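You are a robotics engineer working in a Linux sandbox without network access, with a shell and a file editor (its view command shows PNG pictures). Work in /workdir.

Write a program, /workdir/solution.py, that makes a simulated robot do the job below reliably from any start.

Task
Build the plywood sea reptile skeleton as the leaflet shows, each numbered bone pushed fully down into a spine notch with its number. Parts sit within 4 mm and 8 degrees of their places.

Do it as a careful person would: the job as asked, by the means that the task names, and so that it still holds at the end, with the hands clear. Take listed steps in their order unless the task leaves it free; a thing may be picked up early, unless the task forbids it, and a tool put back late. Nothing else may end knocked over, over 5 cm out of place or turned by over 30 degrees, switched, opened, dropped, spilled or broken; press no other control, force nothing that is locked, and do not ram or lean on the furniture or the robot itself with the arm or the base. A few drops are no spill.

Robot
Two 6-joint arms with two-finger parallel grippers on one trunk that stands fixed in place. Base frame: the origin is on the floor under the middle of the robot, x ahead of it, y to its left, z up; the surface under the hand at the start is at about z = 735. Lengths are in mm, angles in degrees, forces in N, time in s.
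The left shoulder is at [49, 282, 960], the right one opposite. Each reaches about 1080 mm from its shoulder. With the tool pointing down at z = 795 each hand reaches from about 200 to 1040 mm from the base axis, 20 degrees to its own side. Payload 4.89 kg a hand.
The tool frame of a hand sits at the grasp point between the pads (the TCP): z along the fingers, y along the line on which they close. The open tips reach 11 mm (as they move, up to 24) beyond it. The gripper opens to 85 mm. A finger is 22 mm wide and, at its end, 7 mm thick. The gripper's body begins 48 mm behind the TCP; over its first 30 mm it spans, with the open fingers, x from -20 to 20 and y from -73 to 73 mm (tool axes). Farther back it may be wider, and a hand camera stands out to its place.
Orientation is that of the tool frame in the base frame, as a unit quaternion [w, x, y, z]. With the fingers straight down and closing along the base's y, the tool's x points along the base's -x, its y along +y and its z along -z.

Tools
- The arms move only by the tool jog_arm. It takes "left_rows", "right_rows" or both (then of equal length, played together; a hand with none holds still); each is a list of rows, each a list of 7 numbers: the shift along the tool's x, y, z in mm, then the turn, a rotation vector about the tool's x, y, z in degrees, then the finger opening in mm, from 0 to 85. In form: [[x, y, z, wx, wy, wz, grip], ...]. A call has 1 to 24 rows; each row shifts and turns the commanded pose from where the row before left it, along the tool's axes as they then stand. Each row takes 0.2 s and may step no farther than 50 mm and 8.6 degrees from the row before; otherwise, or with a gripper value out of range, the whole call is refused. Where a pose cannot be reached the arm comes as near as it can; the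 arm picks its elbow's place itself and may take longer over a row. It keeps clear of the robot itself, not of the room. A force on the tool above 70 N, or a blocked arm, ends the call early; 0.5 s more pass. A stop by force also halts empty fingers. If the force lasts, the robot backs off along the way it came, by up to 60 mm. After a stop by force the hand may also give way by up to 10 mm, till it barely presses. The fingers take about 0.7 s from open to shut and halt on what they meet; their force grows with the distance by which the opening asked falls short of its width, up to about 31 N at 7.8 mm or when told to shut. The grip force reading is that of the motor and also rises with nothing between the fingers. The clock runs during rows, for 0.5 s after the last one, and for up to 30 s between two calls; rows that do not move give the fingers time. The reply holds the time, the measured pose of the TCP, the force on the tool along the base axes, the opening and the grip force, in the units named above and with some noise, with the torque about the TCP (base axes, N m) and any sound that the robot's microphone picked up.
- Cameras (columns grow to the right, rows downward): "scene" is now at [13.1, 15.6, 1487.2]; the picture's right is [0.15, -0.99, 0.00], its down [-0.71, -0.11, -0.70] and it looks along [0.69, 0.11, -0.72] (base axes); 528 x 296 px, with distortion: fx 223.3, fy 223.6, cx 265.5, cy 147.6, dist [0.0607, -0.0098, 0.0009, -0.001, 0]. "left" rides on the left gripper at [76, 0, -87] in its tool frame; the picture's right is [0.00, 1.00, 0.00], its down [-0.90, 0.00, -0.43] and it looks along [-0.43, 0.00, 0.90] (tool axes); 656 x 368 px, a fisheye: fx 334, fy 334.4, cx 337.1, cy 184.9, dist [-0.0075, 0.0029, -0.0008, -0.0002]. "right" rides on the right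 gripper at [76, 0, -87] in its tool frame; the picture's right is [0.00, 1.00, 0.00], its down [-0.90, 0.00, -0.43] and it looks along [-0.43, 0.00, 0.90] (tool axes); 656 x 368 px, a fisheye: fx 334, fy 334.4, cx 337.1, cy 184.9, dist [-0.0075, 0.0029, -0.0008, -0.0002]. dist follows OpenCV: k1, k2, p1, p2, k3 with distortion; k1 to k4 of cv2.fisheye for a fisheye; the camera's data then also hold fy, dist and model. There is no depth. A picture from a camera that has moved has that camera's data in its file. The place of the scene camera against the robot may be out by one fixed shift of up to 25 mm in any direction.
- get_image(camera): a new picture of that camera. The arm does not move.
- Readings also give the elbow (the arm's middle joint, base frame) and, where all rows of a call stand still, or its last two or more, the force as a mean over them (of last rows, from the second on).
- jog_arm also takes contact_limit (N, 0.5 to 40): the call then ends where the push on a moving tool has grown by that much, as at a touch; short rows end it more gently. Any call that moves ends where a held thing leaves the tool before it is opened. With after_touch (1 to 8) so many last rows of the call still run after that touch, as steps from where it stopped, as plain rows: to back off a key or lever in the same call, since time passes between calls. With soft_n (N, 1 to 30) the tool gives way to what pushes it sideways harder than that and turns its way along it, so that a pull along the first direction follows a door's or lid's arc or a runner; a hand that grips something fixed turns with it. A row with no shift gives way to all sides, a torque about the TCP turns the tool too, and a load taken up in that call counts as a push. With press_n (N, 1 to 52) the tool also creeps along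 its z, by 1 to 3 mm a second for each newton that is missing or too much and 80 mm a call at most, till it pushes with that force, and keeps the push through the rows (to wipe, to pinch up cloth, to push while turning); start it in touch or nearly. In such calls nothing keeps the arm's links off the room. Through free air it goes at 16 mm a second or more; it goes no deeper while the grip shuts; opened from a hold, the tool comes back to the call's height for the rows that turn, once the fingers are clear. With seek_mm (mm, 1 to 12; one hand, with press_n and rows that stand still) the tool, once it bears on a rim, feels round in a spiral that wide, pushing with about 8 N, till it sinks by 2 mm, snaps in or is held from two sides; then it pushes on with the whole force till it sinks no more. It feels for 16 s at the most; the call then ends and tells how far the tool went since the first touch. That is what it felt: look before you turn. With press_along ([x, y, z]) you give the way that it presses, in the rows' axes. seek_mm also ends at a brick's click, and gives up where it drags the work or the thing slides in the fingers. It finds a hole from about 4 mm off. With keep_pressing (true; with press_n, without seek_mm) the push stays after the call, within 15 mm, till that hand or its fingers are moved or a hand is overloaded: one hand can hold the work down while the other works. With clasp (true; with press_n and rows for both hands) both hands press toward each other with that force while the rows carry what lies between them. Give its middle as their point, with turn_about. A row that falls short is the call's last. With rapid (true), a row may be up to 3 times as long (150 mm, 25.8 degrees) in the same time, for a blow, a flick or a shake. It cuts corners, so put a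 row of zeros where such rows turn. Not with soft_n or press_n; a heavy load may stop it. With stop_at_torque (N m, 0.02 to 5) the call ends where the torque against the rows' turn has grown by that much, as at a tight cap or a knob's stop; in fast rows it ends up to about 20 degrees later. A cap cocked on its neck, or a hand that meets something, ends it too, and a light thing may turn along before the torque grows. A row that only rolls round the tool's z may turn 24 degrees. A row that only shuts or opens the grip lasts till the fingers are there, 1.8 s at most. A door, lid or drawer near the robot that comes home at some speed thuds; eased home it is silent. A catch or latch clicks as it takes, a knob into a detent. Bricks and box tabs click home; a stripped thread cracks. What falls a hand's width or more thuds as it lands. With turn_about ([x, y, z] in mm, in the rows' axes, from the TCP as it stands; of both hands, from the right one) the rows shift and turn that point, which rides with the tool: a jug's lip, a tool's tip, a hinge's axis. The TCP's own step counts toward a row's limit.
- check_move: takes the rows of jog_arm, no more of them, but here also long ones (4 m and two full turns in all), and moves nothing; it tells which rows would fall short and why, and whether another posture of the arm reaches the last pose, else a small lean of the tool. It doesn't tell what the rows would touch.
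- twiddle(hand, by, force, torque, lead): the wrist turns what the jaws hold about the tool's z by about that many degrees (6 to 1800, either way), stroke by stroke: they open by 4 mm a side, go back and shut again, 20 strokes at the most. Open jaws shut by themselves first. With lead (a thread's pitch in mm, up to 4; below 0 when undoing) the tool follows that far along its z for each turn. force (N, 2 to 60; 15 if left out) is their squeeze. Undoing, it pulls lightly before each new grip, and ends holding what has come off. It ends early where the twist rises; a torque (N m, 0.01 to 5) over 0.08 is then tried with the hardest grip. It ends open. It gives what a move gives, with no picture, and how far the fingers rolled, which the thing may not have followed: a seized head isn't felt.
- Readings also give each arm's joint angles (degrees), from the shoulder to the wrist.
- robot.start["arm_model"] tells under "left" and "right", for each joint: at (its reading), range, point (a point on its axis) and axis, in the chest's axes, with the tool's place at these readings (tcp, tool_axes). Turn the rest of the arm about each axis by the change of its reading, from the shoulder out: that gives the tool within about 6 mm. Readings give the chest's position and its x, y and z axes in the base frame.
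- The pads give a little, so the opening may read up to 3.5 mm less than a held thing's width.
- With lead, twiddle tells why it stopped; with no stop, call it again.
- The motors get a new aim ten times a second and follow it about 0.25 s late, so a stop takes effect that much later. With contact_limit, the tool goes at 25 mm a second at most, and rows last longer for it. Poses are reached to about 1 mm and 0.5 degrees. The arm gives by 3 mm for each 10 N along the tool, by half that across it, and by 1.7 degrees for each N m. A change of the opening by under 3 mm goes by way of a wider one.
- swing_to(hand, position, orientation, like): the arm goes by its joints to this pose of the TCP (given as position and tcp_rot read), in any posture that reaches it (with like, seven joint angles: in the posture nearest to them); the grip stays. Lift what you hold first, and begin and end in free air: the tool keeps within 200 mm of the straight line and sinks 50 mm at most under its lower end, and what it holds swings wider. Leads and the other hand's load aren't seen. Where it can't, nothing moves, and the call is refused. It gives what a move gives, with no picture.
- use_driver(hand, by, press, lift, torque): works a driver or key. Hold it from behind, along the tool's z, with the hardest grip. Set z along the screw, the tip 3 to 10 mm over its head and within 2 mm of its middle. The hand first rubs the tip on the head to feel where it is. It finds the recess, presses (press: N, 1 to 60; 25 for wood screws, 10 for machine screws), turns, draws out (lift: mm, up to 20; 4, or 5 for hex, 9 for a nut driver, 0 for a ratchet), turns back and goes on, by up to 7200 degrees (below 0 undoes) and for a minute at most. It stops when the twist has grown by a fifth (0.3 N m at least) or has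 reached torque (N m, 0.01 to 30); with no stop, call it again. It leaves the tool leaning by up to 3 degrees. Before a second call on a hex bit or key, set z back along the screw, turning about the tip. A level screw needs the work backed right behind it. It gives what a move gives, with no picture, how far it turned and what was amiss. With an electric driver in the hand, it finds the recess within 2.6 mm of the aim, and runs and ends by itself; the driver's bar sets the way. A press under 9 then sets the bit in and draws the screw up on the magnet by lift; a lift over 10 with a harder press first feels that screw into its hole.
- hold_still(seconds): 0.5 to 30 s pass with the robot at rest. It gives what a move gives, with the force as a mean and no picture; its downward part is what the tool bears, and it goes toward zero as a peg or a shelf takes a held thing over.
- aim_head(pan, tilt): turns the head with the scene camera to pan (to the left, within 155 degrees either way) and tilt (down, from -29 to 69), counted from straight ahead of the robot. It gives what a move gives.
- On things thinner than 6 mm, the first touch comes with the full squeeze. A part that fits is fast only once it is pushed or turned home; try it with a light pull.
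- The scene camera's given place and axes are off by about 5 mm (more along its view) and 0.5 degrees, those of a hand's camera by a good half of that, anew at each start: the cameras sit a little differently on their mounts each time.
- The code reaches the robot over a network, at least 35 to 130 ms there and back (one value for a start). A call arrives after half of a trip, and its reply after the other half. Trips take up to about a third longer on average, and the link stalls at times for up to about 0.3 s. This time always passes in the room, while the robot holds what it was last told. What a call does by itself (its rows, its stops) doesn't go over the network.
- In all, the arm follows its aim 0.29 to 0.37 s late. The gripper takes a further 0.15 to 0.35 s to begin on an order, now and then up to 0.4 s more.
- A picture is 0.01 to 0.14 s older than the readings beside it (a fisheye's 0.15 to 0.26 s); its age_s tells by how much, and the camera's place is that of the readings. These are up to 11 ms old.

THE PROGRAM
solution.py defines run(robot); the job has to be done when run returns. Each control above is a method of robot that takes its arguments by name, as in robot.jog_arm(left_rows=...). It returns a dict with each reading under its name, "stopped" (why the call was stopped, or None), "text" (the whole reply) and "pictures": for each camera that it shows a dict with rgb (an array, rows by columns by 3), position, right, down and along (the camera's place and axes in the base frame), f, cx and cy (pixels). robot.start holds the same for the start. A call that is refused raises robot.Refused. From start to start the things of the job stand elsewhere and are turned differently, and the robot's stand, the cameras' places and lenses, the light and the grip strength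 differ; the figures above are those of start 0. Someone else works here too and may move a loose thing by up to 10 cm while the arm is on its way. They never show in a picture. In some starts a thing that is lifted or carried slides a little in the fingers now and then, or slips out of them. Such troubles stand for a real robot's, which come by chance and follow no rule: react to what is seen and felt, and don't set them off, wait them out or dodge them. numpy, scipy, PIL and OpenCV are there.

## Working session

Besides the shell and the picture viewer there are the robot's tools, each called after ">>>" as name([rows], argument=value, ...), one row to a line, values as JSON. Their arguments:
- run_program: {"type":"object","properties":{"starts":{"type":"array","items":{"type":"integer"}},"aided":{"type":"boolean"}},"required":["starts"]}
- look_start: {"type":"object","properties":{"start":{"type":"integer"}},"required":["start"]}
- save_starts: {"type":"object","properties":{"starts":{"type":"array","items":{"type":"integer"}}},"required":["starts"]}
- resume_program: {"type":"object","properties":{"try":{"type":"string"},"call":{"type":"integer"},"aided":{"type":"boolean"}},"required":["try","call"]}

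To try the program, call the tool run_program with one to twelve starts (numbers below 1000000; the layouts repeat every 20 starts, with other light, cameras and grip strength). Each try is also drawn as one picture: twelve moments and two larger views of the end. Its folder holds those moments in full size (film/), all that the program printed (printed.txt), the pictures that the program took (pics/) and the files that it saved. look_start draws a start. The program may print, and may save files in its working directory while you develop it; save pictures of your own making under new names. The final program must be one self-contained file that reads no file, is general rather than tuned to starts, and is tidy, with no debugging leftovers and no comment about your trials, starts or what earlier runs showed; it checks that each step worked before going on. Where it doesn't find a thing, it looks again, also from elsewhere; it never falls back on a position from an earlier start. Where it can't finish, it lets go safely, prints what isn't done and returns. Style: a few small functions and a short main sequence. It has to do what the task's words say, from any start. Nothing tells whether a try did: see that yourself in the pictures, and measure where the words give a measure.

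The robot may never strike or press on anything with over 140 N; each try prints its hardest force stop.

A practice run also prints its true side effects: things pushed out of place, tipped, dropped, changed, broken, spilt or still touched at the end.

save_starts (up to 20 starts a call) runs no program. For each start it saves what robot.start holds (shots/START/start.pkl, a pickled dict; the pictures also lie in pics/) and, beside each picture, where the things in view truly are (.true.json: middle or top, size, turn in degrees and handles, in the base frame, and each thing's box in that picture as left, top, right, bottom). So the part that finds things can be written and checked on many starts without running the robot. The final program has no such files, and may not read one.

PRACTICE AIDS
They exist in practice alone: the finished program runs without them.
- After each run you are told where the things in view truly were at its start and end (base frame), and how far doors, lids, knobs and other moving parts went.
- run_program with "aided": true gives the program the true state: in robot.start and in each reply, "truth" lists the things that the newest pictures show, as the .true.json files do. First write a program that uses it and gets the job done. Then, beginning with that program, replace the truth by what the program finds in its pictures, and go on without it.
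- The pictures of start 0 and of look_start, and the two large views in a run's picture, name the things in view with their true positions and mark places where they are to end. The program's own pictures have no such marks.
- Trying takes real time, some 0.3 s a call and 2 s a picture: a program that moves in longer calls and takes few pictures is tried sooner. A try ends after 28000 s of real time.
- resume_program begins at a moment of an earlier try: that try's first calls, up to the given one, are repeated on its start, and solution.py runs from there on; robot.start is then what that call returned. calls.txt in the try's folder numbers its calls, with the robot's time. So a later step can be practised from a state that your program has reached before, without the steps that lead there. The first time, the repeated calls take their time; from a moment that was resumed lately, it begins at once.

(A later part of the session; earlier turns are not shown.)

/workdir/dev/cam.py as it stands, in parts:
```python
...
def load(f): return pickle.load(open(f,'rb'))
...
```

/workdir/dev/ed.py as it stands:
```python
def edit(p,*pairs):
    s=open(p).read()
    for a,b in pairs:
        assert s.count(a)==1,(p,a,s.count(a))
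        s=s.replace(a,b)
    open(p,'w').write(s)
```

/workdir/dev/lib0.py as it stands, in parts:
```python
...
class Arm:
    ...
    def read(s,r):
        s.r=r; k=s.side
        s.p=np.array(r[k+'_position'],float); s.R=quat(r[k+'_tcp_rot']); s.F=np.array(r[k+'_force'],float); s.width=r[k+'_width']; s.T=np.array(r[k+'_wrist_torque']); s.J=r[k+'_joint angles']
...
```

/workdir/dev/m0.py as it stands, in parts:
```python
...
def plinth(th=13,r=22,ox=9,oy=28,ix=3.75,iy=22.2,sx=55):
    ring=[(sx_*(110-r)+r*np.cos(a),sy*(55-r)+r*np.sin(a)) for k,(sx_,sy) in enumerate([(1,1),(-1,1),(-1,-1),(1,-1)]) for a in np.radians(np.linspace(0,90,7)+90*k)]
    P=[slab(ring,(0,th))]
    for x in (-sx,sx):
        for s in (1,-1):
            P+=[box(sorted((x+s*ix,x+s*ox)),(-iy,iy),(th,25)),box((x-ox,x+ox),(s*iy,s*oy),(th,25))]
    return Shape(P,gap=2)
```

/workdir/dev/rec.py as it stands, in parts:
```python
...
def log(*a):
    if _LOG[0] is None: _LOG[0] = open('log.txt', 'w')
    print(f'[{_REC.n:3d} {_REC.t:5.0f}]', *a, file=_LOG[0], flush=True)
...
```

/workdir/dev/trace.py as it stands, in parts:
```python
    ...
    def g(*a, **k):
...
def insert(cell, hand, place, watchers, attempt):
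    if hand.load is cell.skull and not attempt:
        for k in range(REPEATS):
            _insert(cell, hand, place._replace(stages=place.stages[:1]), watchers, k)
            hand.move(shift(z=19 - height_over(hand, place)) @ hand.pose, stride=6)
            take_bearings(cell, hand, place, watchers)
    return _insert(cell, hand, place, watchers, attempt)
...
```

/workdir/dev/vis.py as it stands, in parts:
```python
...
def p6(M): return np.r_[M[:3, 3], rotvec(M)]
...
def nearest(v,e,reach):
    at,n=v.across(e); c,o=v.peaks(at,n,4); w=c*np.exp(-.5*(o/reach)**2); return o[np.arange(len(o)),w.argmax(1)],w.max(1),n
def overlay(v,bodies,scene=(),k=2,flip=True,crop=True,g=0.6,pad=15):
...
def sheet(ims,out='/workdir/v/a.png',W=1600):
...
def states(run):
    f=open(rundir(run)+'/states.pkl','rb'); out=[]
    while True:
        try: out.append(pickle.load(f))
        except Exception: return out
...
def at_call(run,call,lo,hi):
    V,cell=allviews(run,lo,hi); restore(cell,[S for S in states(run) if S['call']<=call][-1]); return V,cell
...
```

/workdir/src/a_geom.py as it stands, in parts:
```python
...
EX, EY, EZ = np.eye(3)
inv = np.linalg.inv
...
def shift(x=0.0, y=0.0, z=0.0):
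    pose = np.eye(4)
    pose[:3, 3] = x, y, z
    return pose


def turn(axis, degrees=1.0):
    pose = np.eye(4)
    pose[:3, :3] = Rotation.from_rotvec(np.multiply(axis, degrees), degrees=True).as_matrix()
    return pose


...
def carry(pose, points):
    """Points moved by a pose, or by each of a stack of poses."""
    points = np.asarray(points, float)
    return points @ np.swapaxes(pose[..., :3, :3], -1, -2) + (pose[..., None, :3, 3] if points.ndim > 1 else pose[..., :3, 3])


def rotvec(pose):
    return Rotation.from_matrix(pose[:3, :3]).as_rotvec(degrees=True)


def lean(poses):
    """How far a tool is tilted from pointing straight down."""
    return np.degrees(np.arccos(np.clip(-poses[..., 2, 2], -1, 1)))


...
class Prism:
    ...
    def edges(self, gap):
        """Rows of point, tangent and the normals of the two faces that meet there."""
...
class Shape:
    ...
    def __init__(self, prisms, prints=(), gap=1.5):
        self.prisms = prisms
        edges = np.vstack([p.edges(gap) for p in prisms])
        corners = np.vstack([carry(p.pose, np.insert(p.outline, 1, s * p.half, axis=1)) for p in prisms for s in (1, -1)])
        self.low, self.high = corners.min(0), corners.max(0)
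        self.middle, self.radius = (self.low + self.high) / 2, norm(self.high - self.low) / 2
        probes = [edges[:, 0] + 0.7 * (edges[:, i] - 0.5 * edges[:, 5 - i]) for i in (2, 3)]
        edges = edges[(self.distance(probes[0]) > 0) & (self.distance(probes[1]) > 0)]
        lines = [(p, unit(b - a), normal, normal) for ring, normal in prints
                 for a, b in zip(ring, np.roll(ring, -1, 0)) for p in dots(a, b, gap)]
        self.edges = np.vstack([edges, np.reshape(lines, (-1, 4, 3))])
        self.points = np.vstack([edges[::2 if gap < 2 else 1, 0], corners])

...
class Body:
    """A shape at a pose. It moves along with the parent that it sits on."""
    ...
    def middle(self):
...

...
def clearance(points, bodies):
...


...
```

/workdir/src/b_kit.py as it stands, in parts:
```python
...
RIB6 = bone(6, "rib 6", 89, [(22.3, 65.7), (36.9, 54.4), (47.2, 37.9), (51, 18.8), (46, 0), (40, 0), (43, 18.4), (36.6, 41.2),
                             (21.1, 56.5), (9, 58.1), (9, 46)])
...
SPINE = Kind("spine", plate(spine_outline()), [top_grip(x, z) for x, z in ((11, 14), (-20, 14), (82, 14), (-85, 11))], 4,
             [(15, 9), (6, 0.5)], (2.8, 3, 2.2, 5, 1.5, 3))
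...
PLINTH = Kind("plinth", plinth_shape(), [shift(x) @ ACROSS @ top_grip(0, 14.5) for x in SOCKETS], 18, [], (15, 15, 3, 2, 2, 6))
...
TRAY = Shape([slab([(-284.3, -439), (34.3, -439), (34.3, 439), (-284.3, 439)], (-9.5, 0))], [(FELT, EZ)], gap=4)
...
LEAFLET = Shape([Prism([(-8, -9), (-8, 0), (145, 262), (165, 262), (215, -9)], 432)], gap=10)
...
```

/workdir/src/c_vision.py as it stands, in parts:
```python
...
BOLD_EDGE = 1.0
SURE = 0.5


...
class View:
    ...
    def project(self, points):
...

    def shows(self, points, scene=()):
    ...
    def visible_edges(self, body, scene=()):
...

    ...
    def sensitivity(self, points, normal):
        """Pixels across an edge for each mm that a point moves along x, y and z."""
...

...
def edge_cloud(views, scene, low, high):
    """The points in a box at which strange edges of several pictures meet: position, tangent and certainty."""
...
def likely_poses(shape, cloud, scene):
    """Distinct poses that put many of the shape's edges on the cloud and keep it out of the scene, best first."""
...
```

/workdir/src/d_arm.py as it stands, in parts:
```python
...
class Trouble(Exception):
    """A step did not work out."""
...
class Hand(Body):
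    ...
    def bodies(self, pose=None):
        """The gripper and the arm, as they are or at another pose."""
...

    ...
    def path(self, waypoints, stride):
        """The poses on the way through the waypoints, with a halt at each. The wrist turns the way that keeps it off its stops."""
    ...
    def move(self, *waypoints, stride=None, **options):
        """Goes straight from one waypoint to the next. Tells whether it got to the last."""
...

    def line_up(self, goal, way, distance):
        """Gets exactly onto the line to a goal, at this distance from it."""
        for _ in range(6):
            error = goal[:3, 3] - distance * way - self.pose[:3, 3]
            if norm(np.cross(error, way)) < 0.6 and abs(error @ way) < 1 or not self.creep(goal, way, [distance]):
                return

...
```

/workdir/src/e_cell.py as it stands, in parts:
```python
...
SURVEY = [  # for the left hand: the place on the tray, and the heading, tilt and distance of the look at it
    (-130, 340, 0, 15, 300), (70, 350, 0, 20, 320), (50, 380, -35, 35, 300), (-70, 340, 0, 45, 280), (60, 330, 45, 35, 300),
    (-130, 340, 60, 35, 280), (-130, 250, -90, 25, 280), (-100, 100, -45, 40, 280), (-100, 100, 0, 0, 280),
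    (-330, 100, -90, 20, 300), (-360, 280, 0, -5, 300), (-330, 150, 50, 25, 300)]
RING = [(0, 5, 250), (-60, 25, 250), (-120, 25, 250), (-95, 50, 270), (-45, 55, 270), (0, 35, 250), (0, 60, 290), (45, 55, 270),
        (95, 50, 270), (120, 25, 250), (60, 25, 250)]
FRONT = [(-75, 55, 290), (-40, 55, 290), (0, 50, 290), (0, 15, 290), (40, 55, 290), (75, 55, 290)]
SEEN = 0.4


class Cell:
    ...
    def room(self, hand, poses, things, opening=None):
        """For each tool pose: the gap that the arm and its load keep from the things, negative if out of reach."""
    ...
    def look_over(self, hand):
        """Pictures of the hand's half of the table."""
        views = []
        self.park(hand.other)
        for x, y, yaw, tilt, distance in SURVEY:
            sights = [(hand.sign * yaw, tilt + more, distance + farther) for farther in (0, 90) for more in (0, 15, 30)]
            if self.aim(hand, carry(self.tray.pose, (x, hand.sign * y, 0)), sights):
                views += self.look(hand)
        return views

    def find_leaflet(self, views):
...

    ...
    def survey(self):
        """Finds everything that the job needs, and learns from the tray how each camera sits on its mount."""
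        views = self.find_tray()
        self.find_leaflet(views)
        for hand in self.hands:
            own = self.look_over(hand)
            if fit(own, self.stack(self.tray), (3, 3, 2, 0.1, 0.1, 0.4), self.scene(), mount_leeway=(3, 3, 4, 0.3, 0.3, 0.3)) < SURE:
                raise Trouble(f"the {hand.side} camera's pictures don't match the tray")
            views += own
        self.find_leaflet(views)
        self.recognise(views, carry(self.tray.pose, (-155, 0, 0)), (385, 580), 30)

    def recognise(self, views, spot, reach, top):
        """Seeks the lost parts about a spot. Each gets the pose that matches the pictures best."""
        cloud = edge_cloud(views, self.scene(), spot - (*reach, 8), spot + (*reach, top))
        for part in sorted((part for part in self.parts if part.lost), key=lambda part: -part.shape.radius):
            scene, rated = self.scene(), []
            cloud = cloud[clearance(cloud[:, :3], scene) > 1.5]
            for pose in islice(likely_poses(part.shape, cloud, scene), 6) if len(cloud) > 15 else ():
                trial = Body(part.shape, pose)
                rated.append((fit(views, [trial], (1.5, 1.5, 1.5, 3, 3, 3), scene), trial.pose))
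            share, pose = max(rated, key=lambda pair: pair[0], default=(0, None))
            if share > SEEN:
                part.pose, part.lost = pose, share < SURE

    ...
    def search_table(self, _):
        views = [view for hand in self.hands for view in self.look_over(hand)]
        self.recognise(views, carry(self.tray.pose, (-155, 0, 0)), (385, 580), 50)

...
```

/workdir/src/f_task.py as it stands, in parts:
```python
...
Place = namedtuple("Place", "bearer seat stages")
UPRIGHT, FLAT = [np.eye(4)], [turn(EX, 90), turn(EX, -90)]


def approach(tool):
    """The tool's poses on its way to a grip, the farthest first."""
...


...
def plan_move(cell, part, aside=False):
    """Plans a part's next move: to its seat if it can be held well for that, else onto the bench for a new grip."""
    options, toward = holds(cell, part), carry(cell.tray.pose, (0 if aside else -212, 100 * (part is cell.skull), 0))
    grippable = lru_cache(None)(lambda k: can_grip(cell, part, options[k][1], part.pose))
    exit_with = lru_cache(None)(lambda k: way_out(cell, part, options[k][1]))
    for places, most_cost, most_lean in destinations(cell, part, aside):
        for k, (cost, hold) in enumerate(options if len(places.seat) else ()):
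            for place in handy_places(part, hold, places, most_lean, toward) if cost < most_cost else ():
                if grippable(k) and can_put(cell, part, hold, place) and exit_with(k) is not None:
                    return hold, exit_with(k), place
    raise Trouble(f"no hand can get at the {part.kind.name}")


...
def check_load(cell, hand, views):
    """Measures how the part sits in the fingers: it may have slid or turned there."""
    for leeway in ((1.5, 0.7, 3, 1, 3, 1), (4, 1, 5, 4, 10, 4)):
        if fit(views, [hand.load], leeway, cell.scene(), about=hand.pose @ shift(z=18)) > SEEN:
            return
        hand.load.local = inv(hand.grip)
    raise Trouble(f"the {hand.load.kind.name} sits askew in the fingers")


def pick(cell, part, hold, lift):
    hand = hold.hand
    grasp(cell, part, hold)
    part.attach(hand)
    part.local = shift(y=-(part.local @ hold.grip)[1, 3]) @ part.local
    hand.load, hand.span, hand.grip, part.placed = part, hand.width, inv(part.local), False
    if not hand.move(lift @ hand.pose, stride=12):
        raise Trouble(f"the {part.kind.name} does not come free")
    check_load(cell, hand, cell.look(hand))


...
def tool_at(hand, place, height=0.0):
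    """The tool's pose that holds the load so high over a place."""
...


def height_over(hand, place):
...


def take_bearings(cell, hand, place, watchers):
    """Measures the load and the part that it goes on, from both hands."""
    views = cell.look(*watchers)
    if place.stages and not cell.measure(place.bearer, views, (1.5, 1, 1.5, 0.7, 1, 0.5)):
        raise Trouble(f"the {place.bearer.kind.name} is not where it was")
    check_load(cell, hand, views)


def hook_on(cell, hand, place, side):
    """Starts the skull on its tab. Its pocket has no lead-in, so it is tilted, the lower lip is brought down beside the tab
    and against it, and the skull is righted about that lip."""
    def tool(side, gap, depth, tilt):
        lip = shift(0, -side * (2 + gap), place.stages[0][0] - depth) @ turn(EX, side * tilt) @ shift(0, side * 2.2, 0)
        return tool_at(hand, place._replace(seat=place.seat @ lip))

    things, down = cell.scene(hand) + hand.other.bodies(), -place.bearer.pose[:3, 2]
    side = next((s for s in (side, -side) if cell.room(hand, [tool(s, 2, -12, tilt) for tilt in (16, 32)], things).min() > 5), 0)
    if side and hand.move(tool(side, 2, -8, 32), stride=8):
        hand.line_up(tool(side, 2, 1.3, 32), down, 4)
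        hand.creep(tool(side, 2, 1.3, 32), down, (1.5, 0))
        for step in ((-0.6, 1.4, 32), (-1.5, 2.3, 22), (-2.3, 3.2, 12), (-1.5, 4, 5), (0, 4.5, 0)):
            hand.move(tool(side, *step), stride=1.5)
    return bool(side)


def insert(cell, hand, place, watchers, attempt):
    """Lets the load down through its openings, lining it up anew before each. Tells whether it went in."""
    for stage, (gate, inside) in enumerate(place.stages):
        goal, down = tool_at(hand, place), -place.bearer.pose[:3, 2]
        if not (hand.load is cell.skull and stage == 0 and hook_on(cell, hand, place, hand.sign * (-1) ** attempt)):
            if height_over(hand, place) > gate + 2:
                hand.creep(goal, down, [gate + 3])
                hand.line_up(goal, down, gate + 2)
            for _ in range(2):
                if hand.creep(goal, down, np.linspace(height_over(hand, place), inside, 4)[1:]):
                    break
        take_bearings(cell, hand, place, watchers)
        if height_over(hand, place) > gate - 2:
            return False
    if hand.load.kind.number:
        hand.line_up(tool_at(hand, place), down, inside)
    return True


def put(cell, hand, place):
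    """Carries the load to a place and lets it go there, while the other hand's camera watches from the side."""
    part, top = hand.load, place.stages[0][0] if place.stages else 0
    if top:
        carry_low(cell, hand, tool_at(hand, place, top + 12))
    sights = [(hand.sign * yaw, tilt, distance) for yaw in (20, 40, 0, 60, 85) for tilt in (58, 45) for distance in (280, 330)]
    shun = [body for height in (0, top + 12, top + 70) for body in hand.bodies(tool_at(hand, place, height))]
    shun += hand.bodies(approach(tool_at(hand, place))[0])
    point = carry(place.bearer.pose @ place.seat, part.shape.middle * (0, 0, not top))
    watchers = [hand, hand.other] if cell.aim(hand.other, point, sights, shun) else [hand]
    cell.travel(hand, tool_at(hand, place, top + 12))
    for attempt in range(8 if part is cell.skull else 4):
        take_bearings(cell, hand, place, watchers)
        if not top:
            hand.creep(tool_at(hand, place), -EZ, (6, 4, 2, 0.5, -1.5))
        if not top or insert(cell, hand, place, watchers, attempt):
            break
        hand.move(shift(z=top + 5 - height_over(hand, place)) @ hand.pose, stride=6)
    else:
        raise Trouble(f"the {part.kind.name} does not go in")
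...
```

View /workdir/v/a.png

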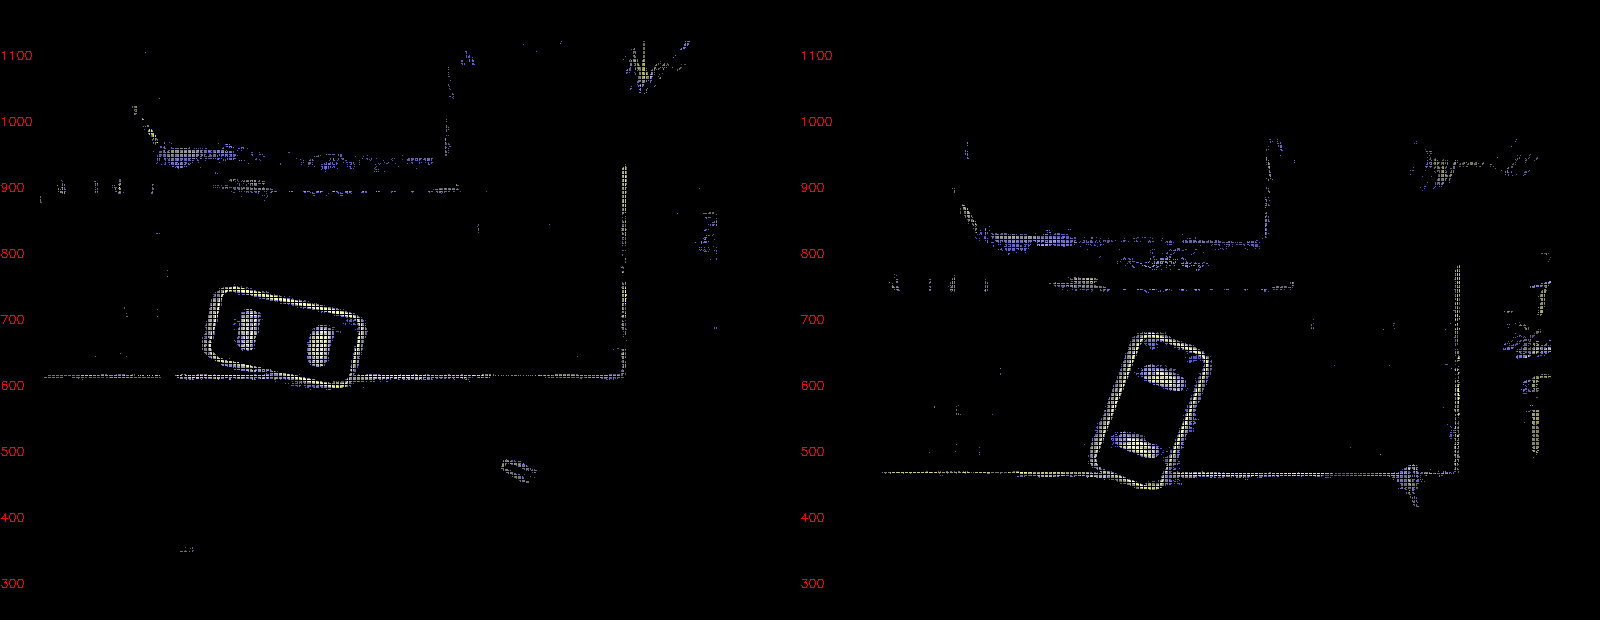

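```bash
cd /workdir; python3 - <<'E'
import sys; sys.path.insert(0,'dev')
from ed import edit
edit('src/c_vision.py',
('''SURE = 0.5
''','''SEEN, SURE, CERTAIN = 0.4, 0.5, 0.66  # shares of a shape's edges that match the pictures
'''))
open('src/c_vision.py','a').write('''

def best_match(views, shape, cloud, scene):
    """The share of matching edges and the pose of the likeliest match. One place after another is tried till it is certain."""
    rated = [(0, None)]
    for count in (6, 4, 3, 3, 3, 3):
        trials = [Body(shape, pose) for pose in islice(likely_poses(shape, cloud, scene), count)] if len(cloud) > 15 else []
        rated += [(fit(views, [trial], (1.5, 1.5, 1.5, 3, 3, 3), scene), trial.pose) for trial in trials]
        rated.sort(key=lambda pair: -pair[0])
        if not trials or rated[0][0] > CERTAIN:
            break
        cloud = cloud[clearance(cloud[:, :3], trials) > 8]
    return rated[0]
''')
edit('src/e_cell.py',
('''SEEN = 0.4
''',''),
('''        cloud = edge_cloud(views, self.scene(), spot - (*reach, 8), spot + (*reach, top))
        for part in sorted((part for part in self.parts if part.lost), key=lambda part: -part.shape.radius):
            scene, rated = self.scene(), []
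            cloud = cloud[clearance(cloud[:, :3], scene) > 1.5]
            for pose in islice(likely_poses(part.shape, cloud, scene), 6) if len(cloud) > 15 else ():
                trial = Body(part.shape, pose)
                rated.append((fit(views, [trial], (1.5, 1.5, 1.5, 3, 3, 3), scene), trial.pose))
            share, pose = max(rated, key=lambda pair: pair[0], default=(0, None))
''','''        for part in sorted((part for part in self.parts if part.lost), key=lambda part: -part.shape.radius):
            scene = self.scene()
            share, pose = best_match(views, part.shape, edge_cloud(views, scene, spot - (*reach, 8), spot + (*reach, top)), scene)
'''))
E
cat > dev/t44.py <<'E'
from vis import *
_fit=fit
def fit(v,g,*a,**k):
    s=_fit(v,g,*a,**k); print(f'{s:.2f}@{g[0].middle[0]:.0f},{g[0].middle[1]:.0f}',end=' '); return s
import vis; vis.fit=fit
for run in sys.argv[1:]:
    S=states(run)[0]; V,cell=at_call(run,S['call'],0,S['call']); views=list(V.values())
    cell.find_leaflet(views); print(run,cell.skull.middle)
    cell.plinth.lost=cell.skull.lost=True
    t=time.time(); cell.recognise(views,carry(cell.tray.pose,(-200,0,0)),(430,580),30); print('\n ->',cell.skull.lost,cell.skull.middle,round(time.time()-t))
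E
T=570 ./py dev/t44.py 016_start28 016_start32 016_start5 016_start11 015_start1 015_start17 015_start27 015_start34
```

```text
016_start28 [628.3  265.82 743.8 ]
0.78@678,174 0.78@678,174 0.78@678,174 0.78@678,174 0.77@678,174 0.77@678,174 0.79@473,-186 0.36@953,328 0.33@951,325 0.79@474,-186 0.36@957,327 0.35@953,333 
 -> False [ 473.51 -185.65  748.42] 33
016_start32 [864.84 324.26 760.07]
0.78@566,74 0.79@566,74 0.78@566,74 0.78@566,74 0.78@566,74 0.80@566,74 0.24@479,-89 0.28@464,-47 0.37@474,-47 0.25@463,9 0.42@825,294 0.77@451,-328 
 -> False [ 450.92 -328.45  753.  ] 35
016_start5 [ 358.1  -298.4   748.63]
0.75@459,39 0.75@459,39 0.75@460,39 0.75@459,39 0.75@459,39 0.75@459,39 0.83@358,-298 0.81@358,-298 0.83@358,-298 0.83@358,-298 0.83@358,-298 0.80@358,-298 
 -> False [ 358.11 -298.42  748.59] 30
016_start11 [ 441.42 -290.3   741.23]
0.77@535,116 0.78@535,116 0.77@535,116 0.78@535,116 0.77@535,116 0.78@535,115 0.81@441,-290 0.81@441,-290 0.81@441,-290 0.81@441,-290 0.46@443,-291 0.52@442,-291 
 -> False [ 441.47 -290.31  741.21] 34
015_start1 [ 863.46 -220.23  748.1 ]
0.73@411,48 0.73@411,48 0.73@411,48 0.73@411,48 0.73@411,48 0.73@411,48 0.80@863,-220 0.80@863,-220 0.80@863,-220 0.80@863,-220 0.80@863,-220 0.80@863,-220 
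 -> False [ 863.46 -220.23  748.09] 32
015_start17 [429.64 -67.47 741.42]
0.73@466,147 0.73@466,147 0.73@466,147 0.73@466,147 0.73@466,147 0.73@466,147 0.84@430,-67 0.85@430,-67 0.43@430,-68 0.52@430,-68 0.43@430,-68 0.85@430,-67 
 -> False [429.62 -67.48 741.43] 34
015_start27 [ 929.21 -324.34  747.37]
0.71@437,-74 0.71@437,-74 0.71@437,-74 0.71@437,-74 0.71@437,-74 0.71@437,-74 0.71@929,-324 0.72@929,-324 0.72@929,-324 0.71@929,-324 0.71@929,-324 0.71@929,-324 
 -> False [ 929.14 -324.34  747.45] 31
015_start34 [398.02  18.87 747.06]
0.73@604,236 0.74@604,236 0.74@604,236 0.74@604,236 0.74@604,236 0.74@604,236 0.71@398,19 0.71@398,19 0.71@398,19 0.72@398,19 0.71@398,19 0.71@398,19 
 -> False [398.02  18.86 747.09] 34
```

```bash
cd /workdir; grep -nE "FORCED|LOCATE|located|cloud|TROUBLE|slipped" runs/016_start28/log.txt | sed -E 's/ +/ /g' | cut -c1-150 | head -30; grep -nE "FORCED|LOCATE|located|cloud|TROUBLE|slipped" runs/015_start9/log.txt | sed -E 's/ +/ /g' | cut -c1-150 | head
```

```text
4:[ 80 107] cloud 26842 from 26 views about [749.87 99.84 755.31] (16.7s)
18:[ 80 107] LOCATE skull near [628.3 265.82 743.8 ]
20:[114 178] cloud 3229 from 11 views about [628.3 265.82 789.99] (5.2s)
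27:[187 277] cloud 21547 from 24 views about [749.87 99.84 765.31] (20.2s)
34:[200 318] cloud 22425 from 4 views about [951.9 -29.18 789.99] (2.3s)
41:[200 318] TROUBLE in locate : the skull is nowhere to be seen
42:[200 318] LOCATE skull near [951.9 -29.18 747.07]
43:[213 342] cloud 21840 from 4 views about [951.9 -29.18 789.99] (2.1s)
50:[286 441] cloud 21487 from 24 views about [749.87 99.84 765.31] (21.4s)
58:[306 495] cloud 18362 from 6 views about [957.95 303.63 789.99] (3.3s)
65:[306 495] TROUBLE in locate : the skull is nowhere to be seen
240:[624 903] FORCED DROP rib 4 at [ 757.9 -106.78 993.19]
241:[626 908] TROUBLE in travel : the rib 4 slipped out of the right hand
253:[647 933] LOCATE rib 4 near [ 758.52 -107.46 946.57]
254:[678 976] cloud 20233 from 10 views about [ 758.52 -107.46 839.99] (22.8s)
261:[752 1102] cloud 24746 from 24 views about [749.87 99.84 765.31] (31.4s)
274:[772 1163] cloud 34572 from 6 views about [945.3 258.61 789.99] (4.6s)
287:[772 1163] TROUBLE in locate : the rib 4 is nowhere to be seen
288:[772 1163] LOCATE rib 4 near [961.78 226.56 760.79]
289:[788 1201] cloud 35306 from 5 views about [961.78 226.56 789.99] (3.9s)
302:[861 1306] cloud 23504 from 24 views about [749.87 99.84 765.31] (22.6s)
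315:[861 1306] located [ 949.72 236.46 756.82 59.86 -108.88 97.05] (50.3s)
319:[861 1306] TROUBLE in plan_move : no hand can get at the rib 4
323:[861 1306] TROUBLE in plan_move : no hand can get at the rib 4
327:[861 1306] TROUBLE in plan_move : no hand can get at the rib 4
331:[861 1306] TROUBLE in plan_move : no hand can get at the rib 4
496:[1160 1721] LOCATE skull near [1016.26 117.39 814.61]
497:[1175 1745] cloud 25577 from 4 views about [1016.26 117.39 789.99] (2.2s)
4:[ 81 116] cloud 22013 from 26 views about [571.08 115.68 755.06] (18.5s)
447:[830 1087] TROUBLE in put : the spine is not where it was
450:[834 1101] TROUBLE in travel : the left hand finds no clear way
455:[856 1131] LOCATE plinth near [515.38 113.54 755.33]
456:[889 1171] cloud 195654 from 11 views about [515.38 113.54 839.85] (35.8s)
469:[889 1171] located [516.39 113.33 743.19 -0.33 0.28 -87.25] (50.1s)
470:[889 1171] LOCATE skull near [646.38 317.37 780.14]
471:[919 1236] cloud 82694 from 10 views about [646.38 317.37 839.85] (20.8s)
478:[919 1236] located [636.42 313.22 770.62 -0.92 44.82 1.65] (26.7s)
487:[937 1285] TROUBLE in put : the spine is not where it was
```

```bash
cd /workdir; cat > dev/t46.py <<'E'
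from vis import *
_fit=fit
def fit(v,g,*a,**k):
    s=_fit(v,g,*a,**k); print(f'{s:.2f}@{g[0].middle[0]:.0f},{g[0].middle[1]:.0f},{g[0].middle[2]:.0f}',end=' '); return s
import vis; vis.fit=fit
run='016_start28'
V,cell=at_call(run,80,0,80); cell.find_leaflet(list(V.values())); Lf=cell.leaflet.local
for lo,hi,spot,reach,top in ((648,678,(758,-107,744),(160,160),200),(679,752,(705,100,744),(430,580),50)):
    V,cell=at_call(run,647,lo,hi); cell.leaflet.local=Lf; cell.skull.lost=False; cell.skull.pose=shift(473,-186,735)
    part=[p for p in cell.parts if p.lost][0]
    t=time.time(); cell.recognise(list(V.values()),np.array(spot,float),reach,top); print('\n ->',part.lost,p6(part.pose),round(time.time()-t))
    if not part.lost:
        part.tries=1; t=time.time()
        try: hold,lift,place=plan_move(cell,part); print(hold.hand.side,hold.span,lean(part.pose@hold.grip),p6(place.seat),time.time()-t)
        except Trouble as e: print(e,time.time()-t)
        vs=sorted(V.values(),key=lambda v:-len(v.visible_edges(part,cell.scene())))[:6]
        sheet([overlay(v,[part],cell.scene(),k=3,pad=30) for v in vs])
E
T=570 ./py dev/t46.py
```

```text
 -> True [ 758.48 -107.47  954.07   -0.25   -0.24  112.6 ] 17
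0.45@942,261,767 0.45@940,268,770 0.45@941,264,769 0.44@939,260,773 0.42@942,265,769 0.44@938,264,772 0.38@613,90,784 0.45@616,100,761 0.43@616,238,766 0.42@613,116,780 0.48@617,15,771 0.45@615,13,769 0.31@629,53,769 0.71@780,-274,769 0.27@1077,-375,767 0.39@1085,-392,775 
 -> False [ 779.63 -279.97  764.55   94.44   94.66  -48.75] 27
right 8.999999999999488 56.78784322850801 [-75.  -57.5   2.  -90.    0.    0. ] 29.40847110748291
```

```bash
cd /workdir; python3 - <<'E'
import re,glob
for f in sorted(glob.glob('runs/01[56]*/log.txt')):
    best=0;out=[]
    for l in open(f):
        if ' cloud ' in l: best=0
        m=re.search(r'fit (.*)\? v(\d+) (\S+)',l)
        if m: best=max(best,float(m[3])); nm=m[1]; nv=m[2]
        if ' located ' in l: out.append(f'{nm}:{best}(v{nv})')
    print(f[5:-8],*out)
E
cat > dev/t47.py <<'E'
from vis import *
V,cell=at_call('016_start32',80,0,80)
c=np.load('/tmp/cloud_016_start32.npy'); p=carry(inv(cell.tray.pose),c[:,:3]); m=(p[:,0]<-275)&(p[:,0]>-310)&(p[:,1]>150)
import collections; print(sorted(collections.Counter(map(tuple,np.round(p[m][:,[0,2]]/2).astype(int)*2)).items(),key=lambda x:-x[1])[:12])
ims=[]
for k in (28,37,40,43):
    pt=carry(cell.tray.pose,(-284,250,0)); v=V[k]
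    im=overlay(v,[cell.tray],cell.scene(),k=4,crop=False,flip=False); u=(v.project(pt)*4).astype(int)
    if v.shows(pt[None])[0]: ims.append(im[max(u[1]-150,0):u[1]+150,max(u[0]-200,0):u[0]+200][::-1,::-1])
sheet(ims)
E
./py dev/t47.py
```

```text
015_start1
015_start11 rib 5:0.87(v10) rib 5:0.89(v10)
015_start16
015_start17
015_start27 skull:0.75(v10)
015_start3
015_start34 skull:0.62(v11)
015_start9 skull:0.71(v11) skull:0.66(v10) skull:0.7(v11)
016_start11 rib 3:0.7(v10) neck bone:0.86(v11) skull:0.71(v10)
016_start18 flipper pair:0.69(v10)
016_start22 rib 4:0.72(v10) tail bone:0.87(v24) skull:0.82(v10)
016_start28 skull:0.51(v24)
016_start32 rib 4:0.89(v10)
016_start39 tail bone:0.78(v9)
016_start5 stand:0.9(v10) stand:0.93(v10)
[((np.int64(-284), np.int64(2)), 140), ((np.int64(-284), np.int64(4)), 107), ((np.int64(-286), np.int64(2)), 48), ((np.int64(-284), np.int64(6)), 40), ((np.int64(-288), np.int64(-4)), 32), ((np.int64(-288), np.int64(-6)), 20), ((np.int64(-286), np.int64(4)), 20), ((np.int64(-288), np.int64(-2)), 17), ((np.int64(-282), np.int64(6)), 14), ((np.int64(-282), np.int64(4)), 13), ((np.int64(-290), np.int64(10)), 13), ((np.int64(-288), np.int64(12)), 13)]
```

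View /workdir/v/a.png

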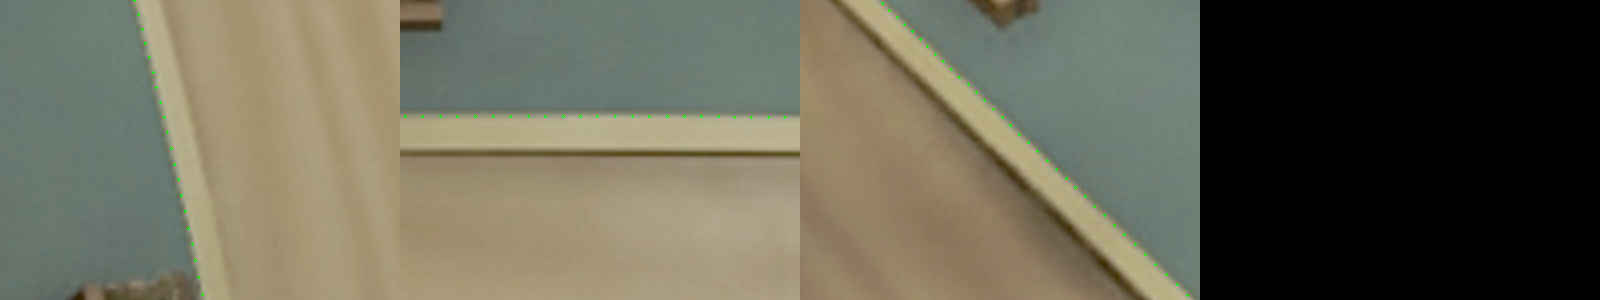

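```bash
cd /workdir; python3 - <<'E'
import sys; sys.path.insert(0,'dev')
from ed import edit
edit('src/a_geom.py',("probes = [edges[:, 0] + 0.7 * (edges[:, i] - 0.5 * edges[:, 5 - i]) for i in (2, 3)]",
"reach = max(0.7, 3 * prisms[0].cell - 0.1)\n        probes = [edges[:, 0] + reach * (edges[:, i] - 0.5 * edges[:, 5 - i]) for i in (2, 3)]"))
E
cat > dev/t47.py <<'E'
from vis import *
print([round(s.prisms[0].cell,2) for s in (TRAY,SPINE.shape,PLINTH.shape,RIB6.shape,LEAFLET)],len(TRAY.edges),len(SPINE.shape.edges))
for run in ('016_start32','016_start5'):
    V,cell=at_call(run,80,0,80); scene=cell.scene(); R={}
    for v in list(V.values())[2:]:
        e=v.visible_edges(cell.tray,scene); 
        if not len(e): continue
        o,w,n=nearest(v,e,1.5); p=carry(inv(cell.tray.pose),e[:,0]); pull=v.sensitivity(e[:,0],n)@cell.tray.pose[:3,:3]
        for q,oo,ww,pl,t in zip(p,o,w,pull,e[:,1]):
            ax=0 if abs(t[1])>0.7 else 1
            if abs(t[2])<0.5: R.setdefault((ax,round(q[ax],1),round(q[2],1)),[]).append((oo/pl[ax],ww))
    for k in sorted(R):
        a=np.array(R[k]); g=a[:,1]>0.3; print(k,len(a),round(a[:,1].mean(),2),np.round(np.median(a[g,0]),2) if g.any() else '')
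E
./py dev/t47.py
```

```text
[np.float64(0.98), np.float64(0.45), 0.25, 0.25, np.float64(0.3)] 1788 1520
(0, np.float64(-284.3), np.float64(-9.5)) 667 0.8 0.56
(0, np.float64(-284.3), np.float64(0.0)) 1101 0.91 -0.05
(0, np.float64(-276.7), np.float64(0.0)) 1054 0.95 -0.15
(0, np.float64(26.7), np.float64(0.0)) 1640 0.94 0.35
(0, np.float64(34.3), np.float64(0.0)) 1851 0.91 -0.15
(1, np.float64(-439.0), np.float64(-9.5)) 19 0.72 0.99
(1, np.float64(-439.0), np.float64(0.0)) 457 0.86 0.01
(1, np.float64(-427.8), np.float64(0.0)) 387 0.94 0.09
(1, np.float64(427.8), np.float64(0.0)) 372 0.94 0.18
(1, np.float64(439.0), np.float64(-9.5)) 16 0.7 -1.02
(1, np.float64(439.0), np.float64(0.0)) 450 0.89 0.02
(0, np.float64(-284.3), np.float64(-9.5)) 632 0.79 -0.31
(0, np.float64(-284.3), np.float64(0.0)) 1088 0.92 0.07
(0, np.float64(-276.7), np.float64(0.0)) 1110 0.96 -0.11
(0, np.float64(26.7), np.float64(0.0)) 1634 0.95 0.2
(0, np.float64(34.3), np.float64(0.0)) 1835 0.92 -0.18
(1, np.float64(-439.0), np.float64(-9.5)) 19 0.77 0.86
(1, np.float64(-439.0), np.float64(0.0)) 461 0.8 -0.01
(1, np.float64(-427.8), np.float64(0.0)) 392 0.93 0.02
(1, np.float64(427.8), np.float64(0.0)) 365 0.95 -0.15
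(1, np.float64(439.0), np.float64(-9.5)) 18 0.84 -0.73
(1, np.float64(439.0), np.float64(0.0)) 446 0.86 -0.16
```

```bash
cd /workdir; python3 - <<'E'
import sys; sys.path.insert(0,'dev')
from ed import edit
edit('src/a_geom.py',("reach = max(0.7, 3 * prisms[0].cell - 0.1)\n        probes = [edges[:, 0] + reach * (","probes = [edges[:, 0] + 3 * prisms[0].cell * ("))
edit('src/c_vision.py',("0.4, 0.5, 0.66","0.4, 0.55, 0.66"))
edit('src/e_cell.py',
('''(-100, 100, -45, 40, 280), (-100, 100, 0, 0, 280),
    (-330, 100, -90, 20, 300), (-360, 280, 0, -5, 300), (-330, 150, 50, 25, 300)]
''','''(-100, 100, -45, 40, 280), (-100, 100, 0, 0, 280)]
STRIP = [(0, 100, -90, 20, 300), (-30, 280, 0, -5, 300), (0, 150, 50, 25, 300)]  # the same for each strip of table before the tray
'''),
('''        for x, y, yaw, tilt, distance in SURVEY:
''','''        strips = [np.add(row, (x, 0, 0, 0, 0)) for x in np.arange(-330, min(330 - self.tray.pose[0, 3], -331), -150) for row in STRIP]
        for x, y, yaw, tilt, distance in SURVEY + strips:
'''),
('''        self.recognise(views, carry(self.tray.pose, (-155, 0, 0)), (385, 580), 30)
''','''        self.recognise(views, *self.table_top(), 30)

    def table_top(self):
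        """The middle and the half sizes of the part of the table that the hands can work on."""
        x, y, z = self.tray.pose[:3, 3]
        return np.array([x / 2 + 250, y / 2, z]), (x / 2 - 20, 600)
'''),
('''self.recognise(views, carry(self.tray.pose, (-155, 0, 0)), (385, 580), 50)''','''self.recognise(views, *self.table_top(), 50)'''))
s=open('src/f_task.py').read()
a=s.index('def hook_on'); b=s.index('def insert')
s=s[:a]+'''def tilted(hand, place, side, gap, depth, tilt):
    """The tool's pose that holds the skull tilted, the lower lip of its pocket so far beside and under the top of its tab."""
    lip = shift(0, -side * (2 + gap), place.stages[0][0] - depth) @ turn(EX, side * tilt) @ shift(0, side * 2.2, 0)
    return tool_at(hand, place._replace(seat=place.seat @ lip))


def hook_on(cell, hand, place, attempt):
    """Starts the skull on its tab. Its pocket has no lead-in, so it is tilted, the lower lip is brought against the side of the tab,
    and the skull is righted about that lip. The other lip must not bear on the tab meanwhile, or it would drag it along."""
    things, down, first = cell.scene(hand) + hand.other.bodies(), -place.bearer.pose[:3, 2], hand.sign * (-1) ** attempt
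    side = next((s for s in (first, -first) if cell.room(hand, tilted(hand, place, s, 2, -8, HOOK[0][2]), things)[0] > 5), 0)
    if side and hand.move(tilted(hand, place, side, 2, -8, HOOK[0][2]), stride=8):
        start, *steps = [tilted(hand, place, side, *step) for step in HOOK]
        hand.line_up(start, down, 3)
        hand.line_up(start, down, 0, 0.4)
        hand.move(*steps, stride=1.5)
    return bool(side)


'''+s[b:]
open('src/f_task.py','w').write(s)
edit('src/f_task.py',
('''UPRIGHT, FLAT = [np.eye(4)], [turn(EX, 90), turn(EX, -90)]
''','''UPRIGHT, FLAT = [np.eye(4)], [turn(EX, 90), turn(EX, -90)]
HOOK = ((2, 0.8, 20), (-1.5, 0.8, 19), (-2, 1.2, 11), (-2, 2.6, 5), (-1, 4.5, 0))  # gap, depth and tilt of the skull's lower lip
'''),
("hook_on(cell, hand, place, hand.sign * (-1) ** attempt)","hook_on(cell, hand, place, attempt)"),
('''    shun += hand.bodies(approach(tool_at(hand, place))[0])
''','''    shun += hand.bodies(approach(tool_at(hand, place))[0])
    if top and part is cell.skull:
        shun += [body for side in (1, -1) for body in hand.bodies(tilted(hand, place, side, *HOOK[0]))]
'''),
("range(8 if part is cell.skull else 4)","range(12 if part is cell.skull else 4)"),
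('''    """Measures how the part sits in the fingers: it may have slid or turned there."""
''','''    """Measures how the part sits in the fingers: it may have slid or turned between the pads."""
    slid = hand.load.local @ hand.grip
    hand.load.local = shift(slid[0, 3], 0, slid[2, 3]) @ turn(EY, rotvec(slid)[1]) @ inv(hand.grip)
'''),
('''    part.local = shift(y=-(part.local @ hold.grip)[1, 3]) @ part.local
    hand.load, hand.span, hand.grip, part.placed = part, hand.width, inv(part.local), False
''','''    hand.load, hand.span, hand.grip, part.placed = part, hand.width, hold.grip, False
'''),
('''    raise Trouble(f"no hand can get at the {part.kind.name}")
''','''    part.lost = part.tries % 2 == 1
    raise Trouble(f"no hand can get at the {part.kind.name}")
'''),
('''        take_bearings(cell, hand, place, watchers)
        if height_over(hand, place) > gate - 2:
            return False
''','''        take_bearings(cell, hand, place, watchers)
        if height_over(hand, place) > gate - 2 and not (stage and hand.load is cell.skull):
            return False
'''))
edit('src/d_arm.py',
('''    def line_up(self, goal, way, distance):''','''    def line_up(self, goal, way, distance, within=1.0):'''),
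("abs(error @ way) < 1 or","abs(error @ way) < within or"))
E
grep -n "insert" runs/016_start1[18]/log.txt | tail -8 | cut -c1-150; cat dev/fake.py
```

```text
runs/016_start18/log.txt:388:[754   991]   insert True attempt 0 off [ 0.56 -0.35 16.66 -0.16 -0.19 -0.2 ] watchers 2 (1.2s)
runs/016_start18/log.txt:408:[788  1031]   insert True attempt 0 off [ 0.49  0.08 18.46  0.17  0.06 -0.04] watchers 2 (1.1s)
runs/016_start18/log.txt:434:[824  1076]   insert True attempt 0 off [ 0.09 -0.06  9.63  0.14  0.74  0.54] watchers 2 (0.7s)
runs/016_start18/log.txt:450:[840  1092]   insert True attempt 1 off [-0.45  0.12  9.88 -0.08  0.73  0.02] watchers 2 (0.8s)
runs/016_start18/log.txt:470:[858  1110]   insert True attempt 2 off [ 0.41 -0.21  9.77  0.44 -0.1  -0.05] watchers 2 (0.8s)
runs/016_start18/log.txt:488:[875  1127]   insert True attempt 3 off [-0.11 -0.02  8.55  0.28  0.09 -0.63] watchers 2 (0.7s)
runs/016_start18/log.txt:506:[892  1144]   insert False attempt 4 off [ 0.59 -0.58 13.78  0.89 -2.06 -0.32] watchers 2 (1.0s)
runs/016_start18/log.txt:530:[921  1170]   insert True attempt 0 off [ 0.13 -0.48  0.86  0.49 -0.02 -0.09] watchers 2 (2.0s)
import sys; sys.path.insert(0,'/workdir/dev')
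import vis; from vis import *
G=vis.__dict__
def layout(n):
    T={}
    for f in glob.glob(f'/workdir/shots/{n}/pics/*.true.json'):
        for t in json.load(open(f))['things']: T[(t['name'],tuple(t['centre']))]=t
    T=list(T.values()); st=sorted([t for t in T if 'stand' in t['name']],key=lambda t:t['centre'][1]); sp=[t for t in T if 'spine' in t['name']][0]
    d=np.subtract(st[-1]['centre'],sp['centre']); yaw=np.degrees(np.arctan2(-d[0],d[1]))
    tray=shift(*sp['centre'][:2],744)@turn(EZ,yaw)@shift(0,-7)
    pl=[t for t in T if 'plinth' in t['name']][0]; P=shift(*pl['centre'][:2],pl['centre'][2]-12.3)@turn(EZ,pl['yaw'])
    sk=[t for t in T if 'skull' in t['name']]
    return tray,P,sk
class FakeRobot:
    class Refused(Exception): pass
    def __init__(s,n):
        s.start=pickle.load(open(f'/workdir/shots/{n}/start.pkl','rb')); s.t=0; s.pics=0; s.calls=0; s.state={}
        for side in ('left','right'):
            w,*a=s.start[side+'_tcp_rot']; s.state[side]=[frame(s.start[side+'_position'],*Rotation.from_quat([*a,w]).as_matrix().T),85]
    def reply(s):
        r={'stopped':None,'time':s.t}; s.calls+=1
        for side,(M,w) in s.state.items():
            q=Rotation.from_matrix(M[:3,:3]).as_quat(); r[side+'_position']=M[:3,3].copy(); r[side+'_tcp_rot']=[q[3],*q[:3]]; r[side+'_width']=w; r[side+'_force']=[0,0,0]
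        return r
    def hold_still(s,seconds): s.t+=seconds; return s.reply()
    def jog_arm(s,left_rows=None,right_rows=None,**kw):
        side,rows=('left',left_rows) if left_rows else ('right',right_rows); st=s.state[side]; assert len(rows)<=24
        for r in rows:
            assert norm(np.array(r[:3]))<=50 and norm(np.array(r[3:6]))<=8.6 and 0<=r[6]<=85,r
            st[0]=st[0]@twist(np.array(r[:6])); st[1]=r[6] or s.span; s.t+=max(0.2,norm(np.array(r[:3]))/25*('contact_limit' in kw))
        s.t+=0.6; return s.reply()
def setup(n,seed=0,side=0.25):
    rb=FakeRobot(n); tray,P,sk=layout(n); rng=np.random.default_rng(n+100*seed)
    def picture(h): rb.pics+=1; return None
    Hand.picture=picture; G['fit']=lambda *a,**k:0.7
    it=iter([tray,tray@shift(70+rng.uniform(0,20),rng.uniform(-60,60),-9)@turn(EZ,rng.uniform(-5,5))]); G['find_patch']=lambda *a:next(it)
    G['edge_cloud']=lambda *a:None
    def recognise(c,*a):
        if c.plinth.lost: c.plinth.pose=P; c.plinth.lost=False
        part=c.skull
        if not part.tries:
            while 1:
                x,y=rng.uniform(-480,200),rng.uniform(-500,-80); on=-284<x<34 and y>-439
                part.pose=tray@shift(x,y,0 if on else -9)@turn(EZ,rng.uniform(0,360))@(np.eye(4) if rng.random()>side else shift(z=6)@turn(EX,90*rng.choice([-1,1])))
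                if gaps(part.shape,part.pose,[t for t in c.scene() if t.shape not in (TRAY,TABLE)])[0]>15 and gaps(part.shape,part.pose,[c.tray])[0]>-1 and 300<part.pose[0,3]<950: break
            rb.log.append(f'[skull {p6(inv(tray)@part.pose).round()}]')
        for p in c.parts: p.lost=False
    Cell.recognise=recognise
    pm=G.setdefault('_pm',G['plan_move'])
    def plan(cell,part,*a,**k):
        t=time.time(); h,lift,p=pm(cell,part,*a,**k); rb.span=h.span
        rb.log.append(f"{part.kind.name[:5]}:{h.hand.side[0]}{'*' if p.bearer is cell.tray and part.kind is not PLINTH else ''}"+(f"{lean(part.pose@h.grip):.0f}/{lean(p.seat@h.grip):.0f}w{h.span:.0f}" if lean(part.pose@h.grip)+lean(p.seat@h.grip)>8 else '')+(f"({time.time()-t:.0f}s)" if time.time()-t>4 else '')); return h,lift,p
    tb=G.setdefault('_tb',G['take_bearings'])
    def tb2(cell,hand,place,w):
        if len(w)<2 and place.stages and rb.log[-1][-1]!='!': rb.log[-1]+='!'
        return tb(cell,hand,place,w)
    G['take_bearings']=tb2
    G['plan_move']=plan; rb.log=[]
    return rb
if __name__=='__main__':
    for n in map(int,sys.argv[1:]):
        t=time.time(); rb=setup(n,int(os.environ.get("SEED",0)),float(os.environ.get("SIDE",0.25))); run(rb); print(n,' '.join(rb.log),'sim',round(rb.t),'pics',rb.pics,'calls',rb.calls,'cpu',round(time.time()-t))
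```

```bash
cd /workdir; for s in 5 11 22 39; do awk '/put on spine/{n=NR} {a[NR]=$0} END{}' runs/016_start$s/log.txt; awk '/PLAN skull/{f=1} /PLAN [^s]|PLAN st|PLAN sp/{f=0} f&&/insert/' runs/016_start$s/log.txt | sed -E 's/ +/ /g; s/.*insert//; s/watchers.*//' | tr '\n' ';' | cut -c1-1200; echo; done
```

```text
 False attempt 0 off [ 0.42 0.51 13.76 -0.21 -1.6 -0.04] ; False attempt 1 off [ 0.39 0.48 13.8 -0.39 -1.94 0.2 ] ; True attempt 2 off [-0.34 -0.4 8.73 0.49 0.03 -0.2 ] ; False attempt 3 off [ 0.72 -0.02 13.59 0.34 -1.79 -0.42] ; True attempt 4 off [-0.24 0.07 10.11 -0.01 -0.14 0.01] ; False attempt 0 off [-0.26 0.12 13.74 -0.1 -1.53 -0.04] ; True attempt 1 off [ 0.46 0.7 1.7 -0. -0.21 -0.05] ;

 False attempt 0 off [ 0.42 -0.5 14.1 0.17 -1.78 -0.13] ; True attempt 1 off [-0.08 -0.05 9.29 0.28 -0.01 -0.01] ; False attempt 2 off [ 1.04 -0.87 14.12 0.63 -2.28 -0.28] ; False attempt 3 off [ 1.24 -0.17 14.36 -0.14 -2.7 0.39] ; False attempt 4 off [-1.99 -1.15 13.98 0.54 -1.81 -0.51] ; False attempt 0 off [ 0.75 -0.88 14.14 0.12 -1.56 -0.22] ; False attempt 1 off [-0.59 -0.32 14.08 0.38 -1.66 -0.25] ; False attempt 2 off [-0.57 -0.8 14.02 0.84 -1.63 -0.48] ; False attempt 3 off [ 0.09 -0.47 14.4 -0.31 -2.34 -0.07] ; False attempt 4 off [ 0.02 -0.99 13.71 1.01 -1.26 -0.5 ] ; False attempt 5 off [ 0.25 -0.26 14.09 0.26 -1.78 -0.36] ; False attempt 6 off [ 0.61 -1.01 14.34 0.62 -2.52 -0.62] ; False attempt 7 off [-0.37 2.78 13.94 -0.81 -2.09 0.78] ;

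 True attempt 0 off [-0.1 -0.15 8.64 -0.03 -0.09 -0.12] ; False attempt 1 off [ 0.27 -0.26 13.86 0.32 -2.15 0.21] ; False attempt 2 off [ 0.87 0.1 13.83 1.12 -1.62 0.14] ; False attempt 3 off [-0.57 -0.02 13.91 0. -2.02 0.16] ; False attempt 4 off [ 0.05 0.11 13.89 -0.52 -2.13 -0.37] ; False attempt 0 off [-0.13 0.17 13.8 0.08 -1.95 -0.32] ; False attempt 1 off [-0.31 0.26 4.74 0.73 -1.12 0.35] ; False attempt 2 off [ 0.61 -0.38 14.1 0.17 -2.78 0.21] ; False attempt 3 off [ 0.3 -0.35 14.13 0.1 -2.09 0.01] ; False attempt 4 off [ 0.32 -0.4 14.22 -0.27 -2.03 -0.32] ; False attempt 5 off [ 0.21 -0.41 14.17 0.02 -1.66 -0.46] ; False attempt 6 off [-0.22 0.35 3.59 1.09 -1.11 0.56] ; False attempt 7 off [ 1.48 -0.63 21.96 -0.86 -2.7 -0.27] ;

 True attempt 0 off [-0.01 0.03 9.8 -0.08 -0.28 -0.04] ; True attempt 1 off [-0.65 -0.07 9.05 -0.35 -0.62 -0.13] ; True attempt 2 off [ 0.93 -0.11 9.7 0.03 -0.02 -0.42] ; False attempt 3 off [ 0.19 -0.6 13.81 0.65 -1.86 -0.41] ; True attempt 4 off [ 0.08 0.21 9.07 0.2 -0.48 0.11] ; False attempt 0 off [ 1.24 -0.3 13.77 0.01 -2.73 -0.14] ; True attempt 1 off [ 0.01 -0.1 0.75 -0.58 0.48 -0.08] ;
```

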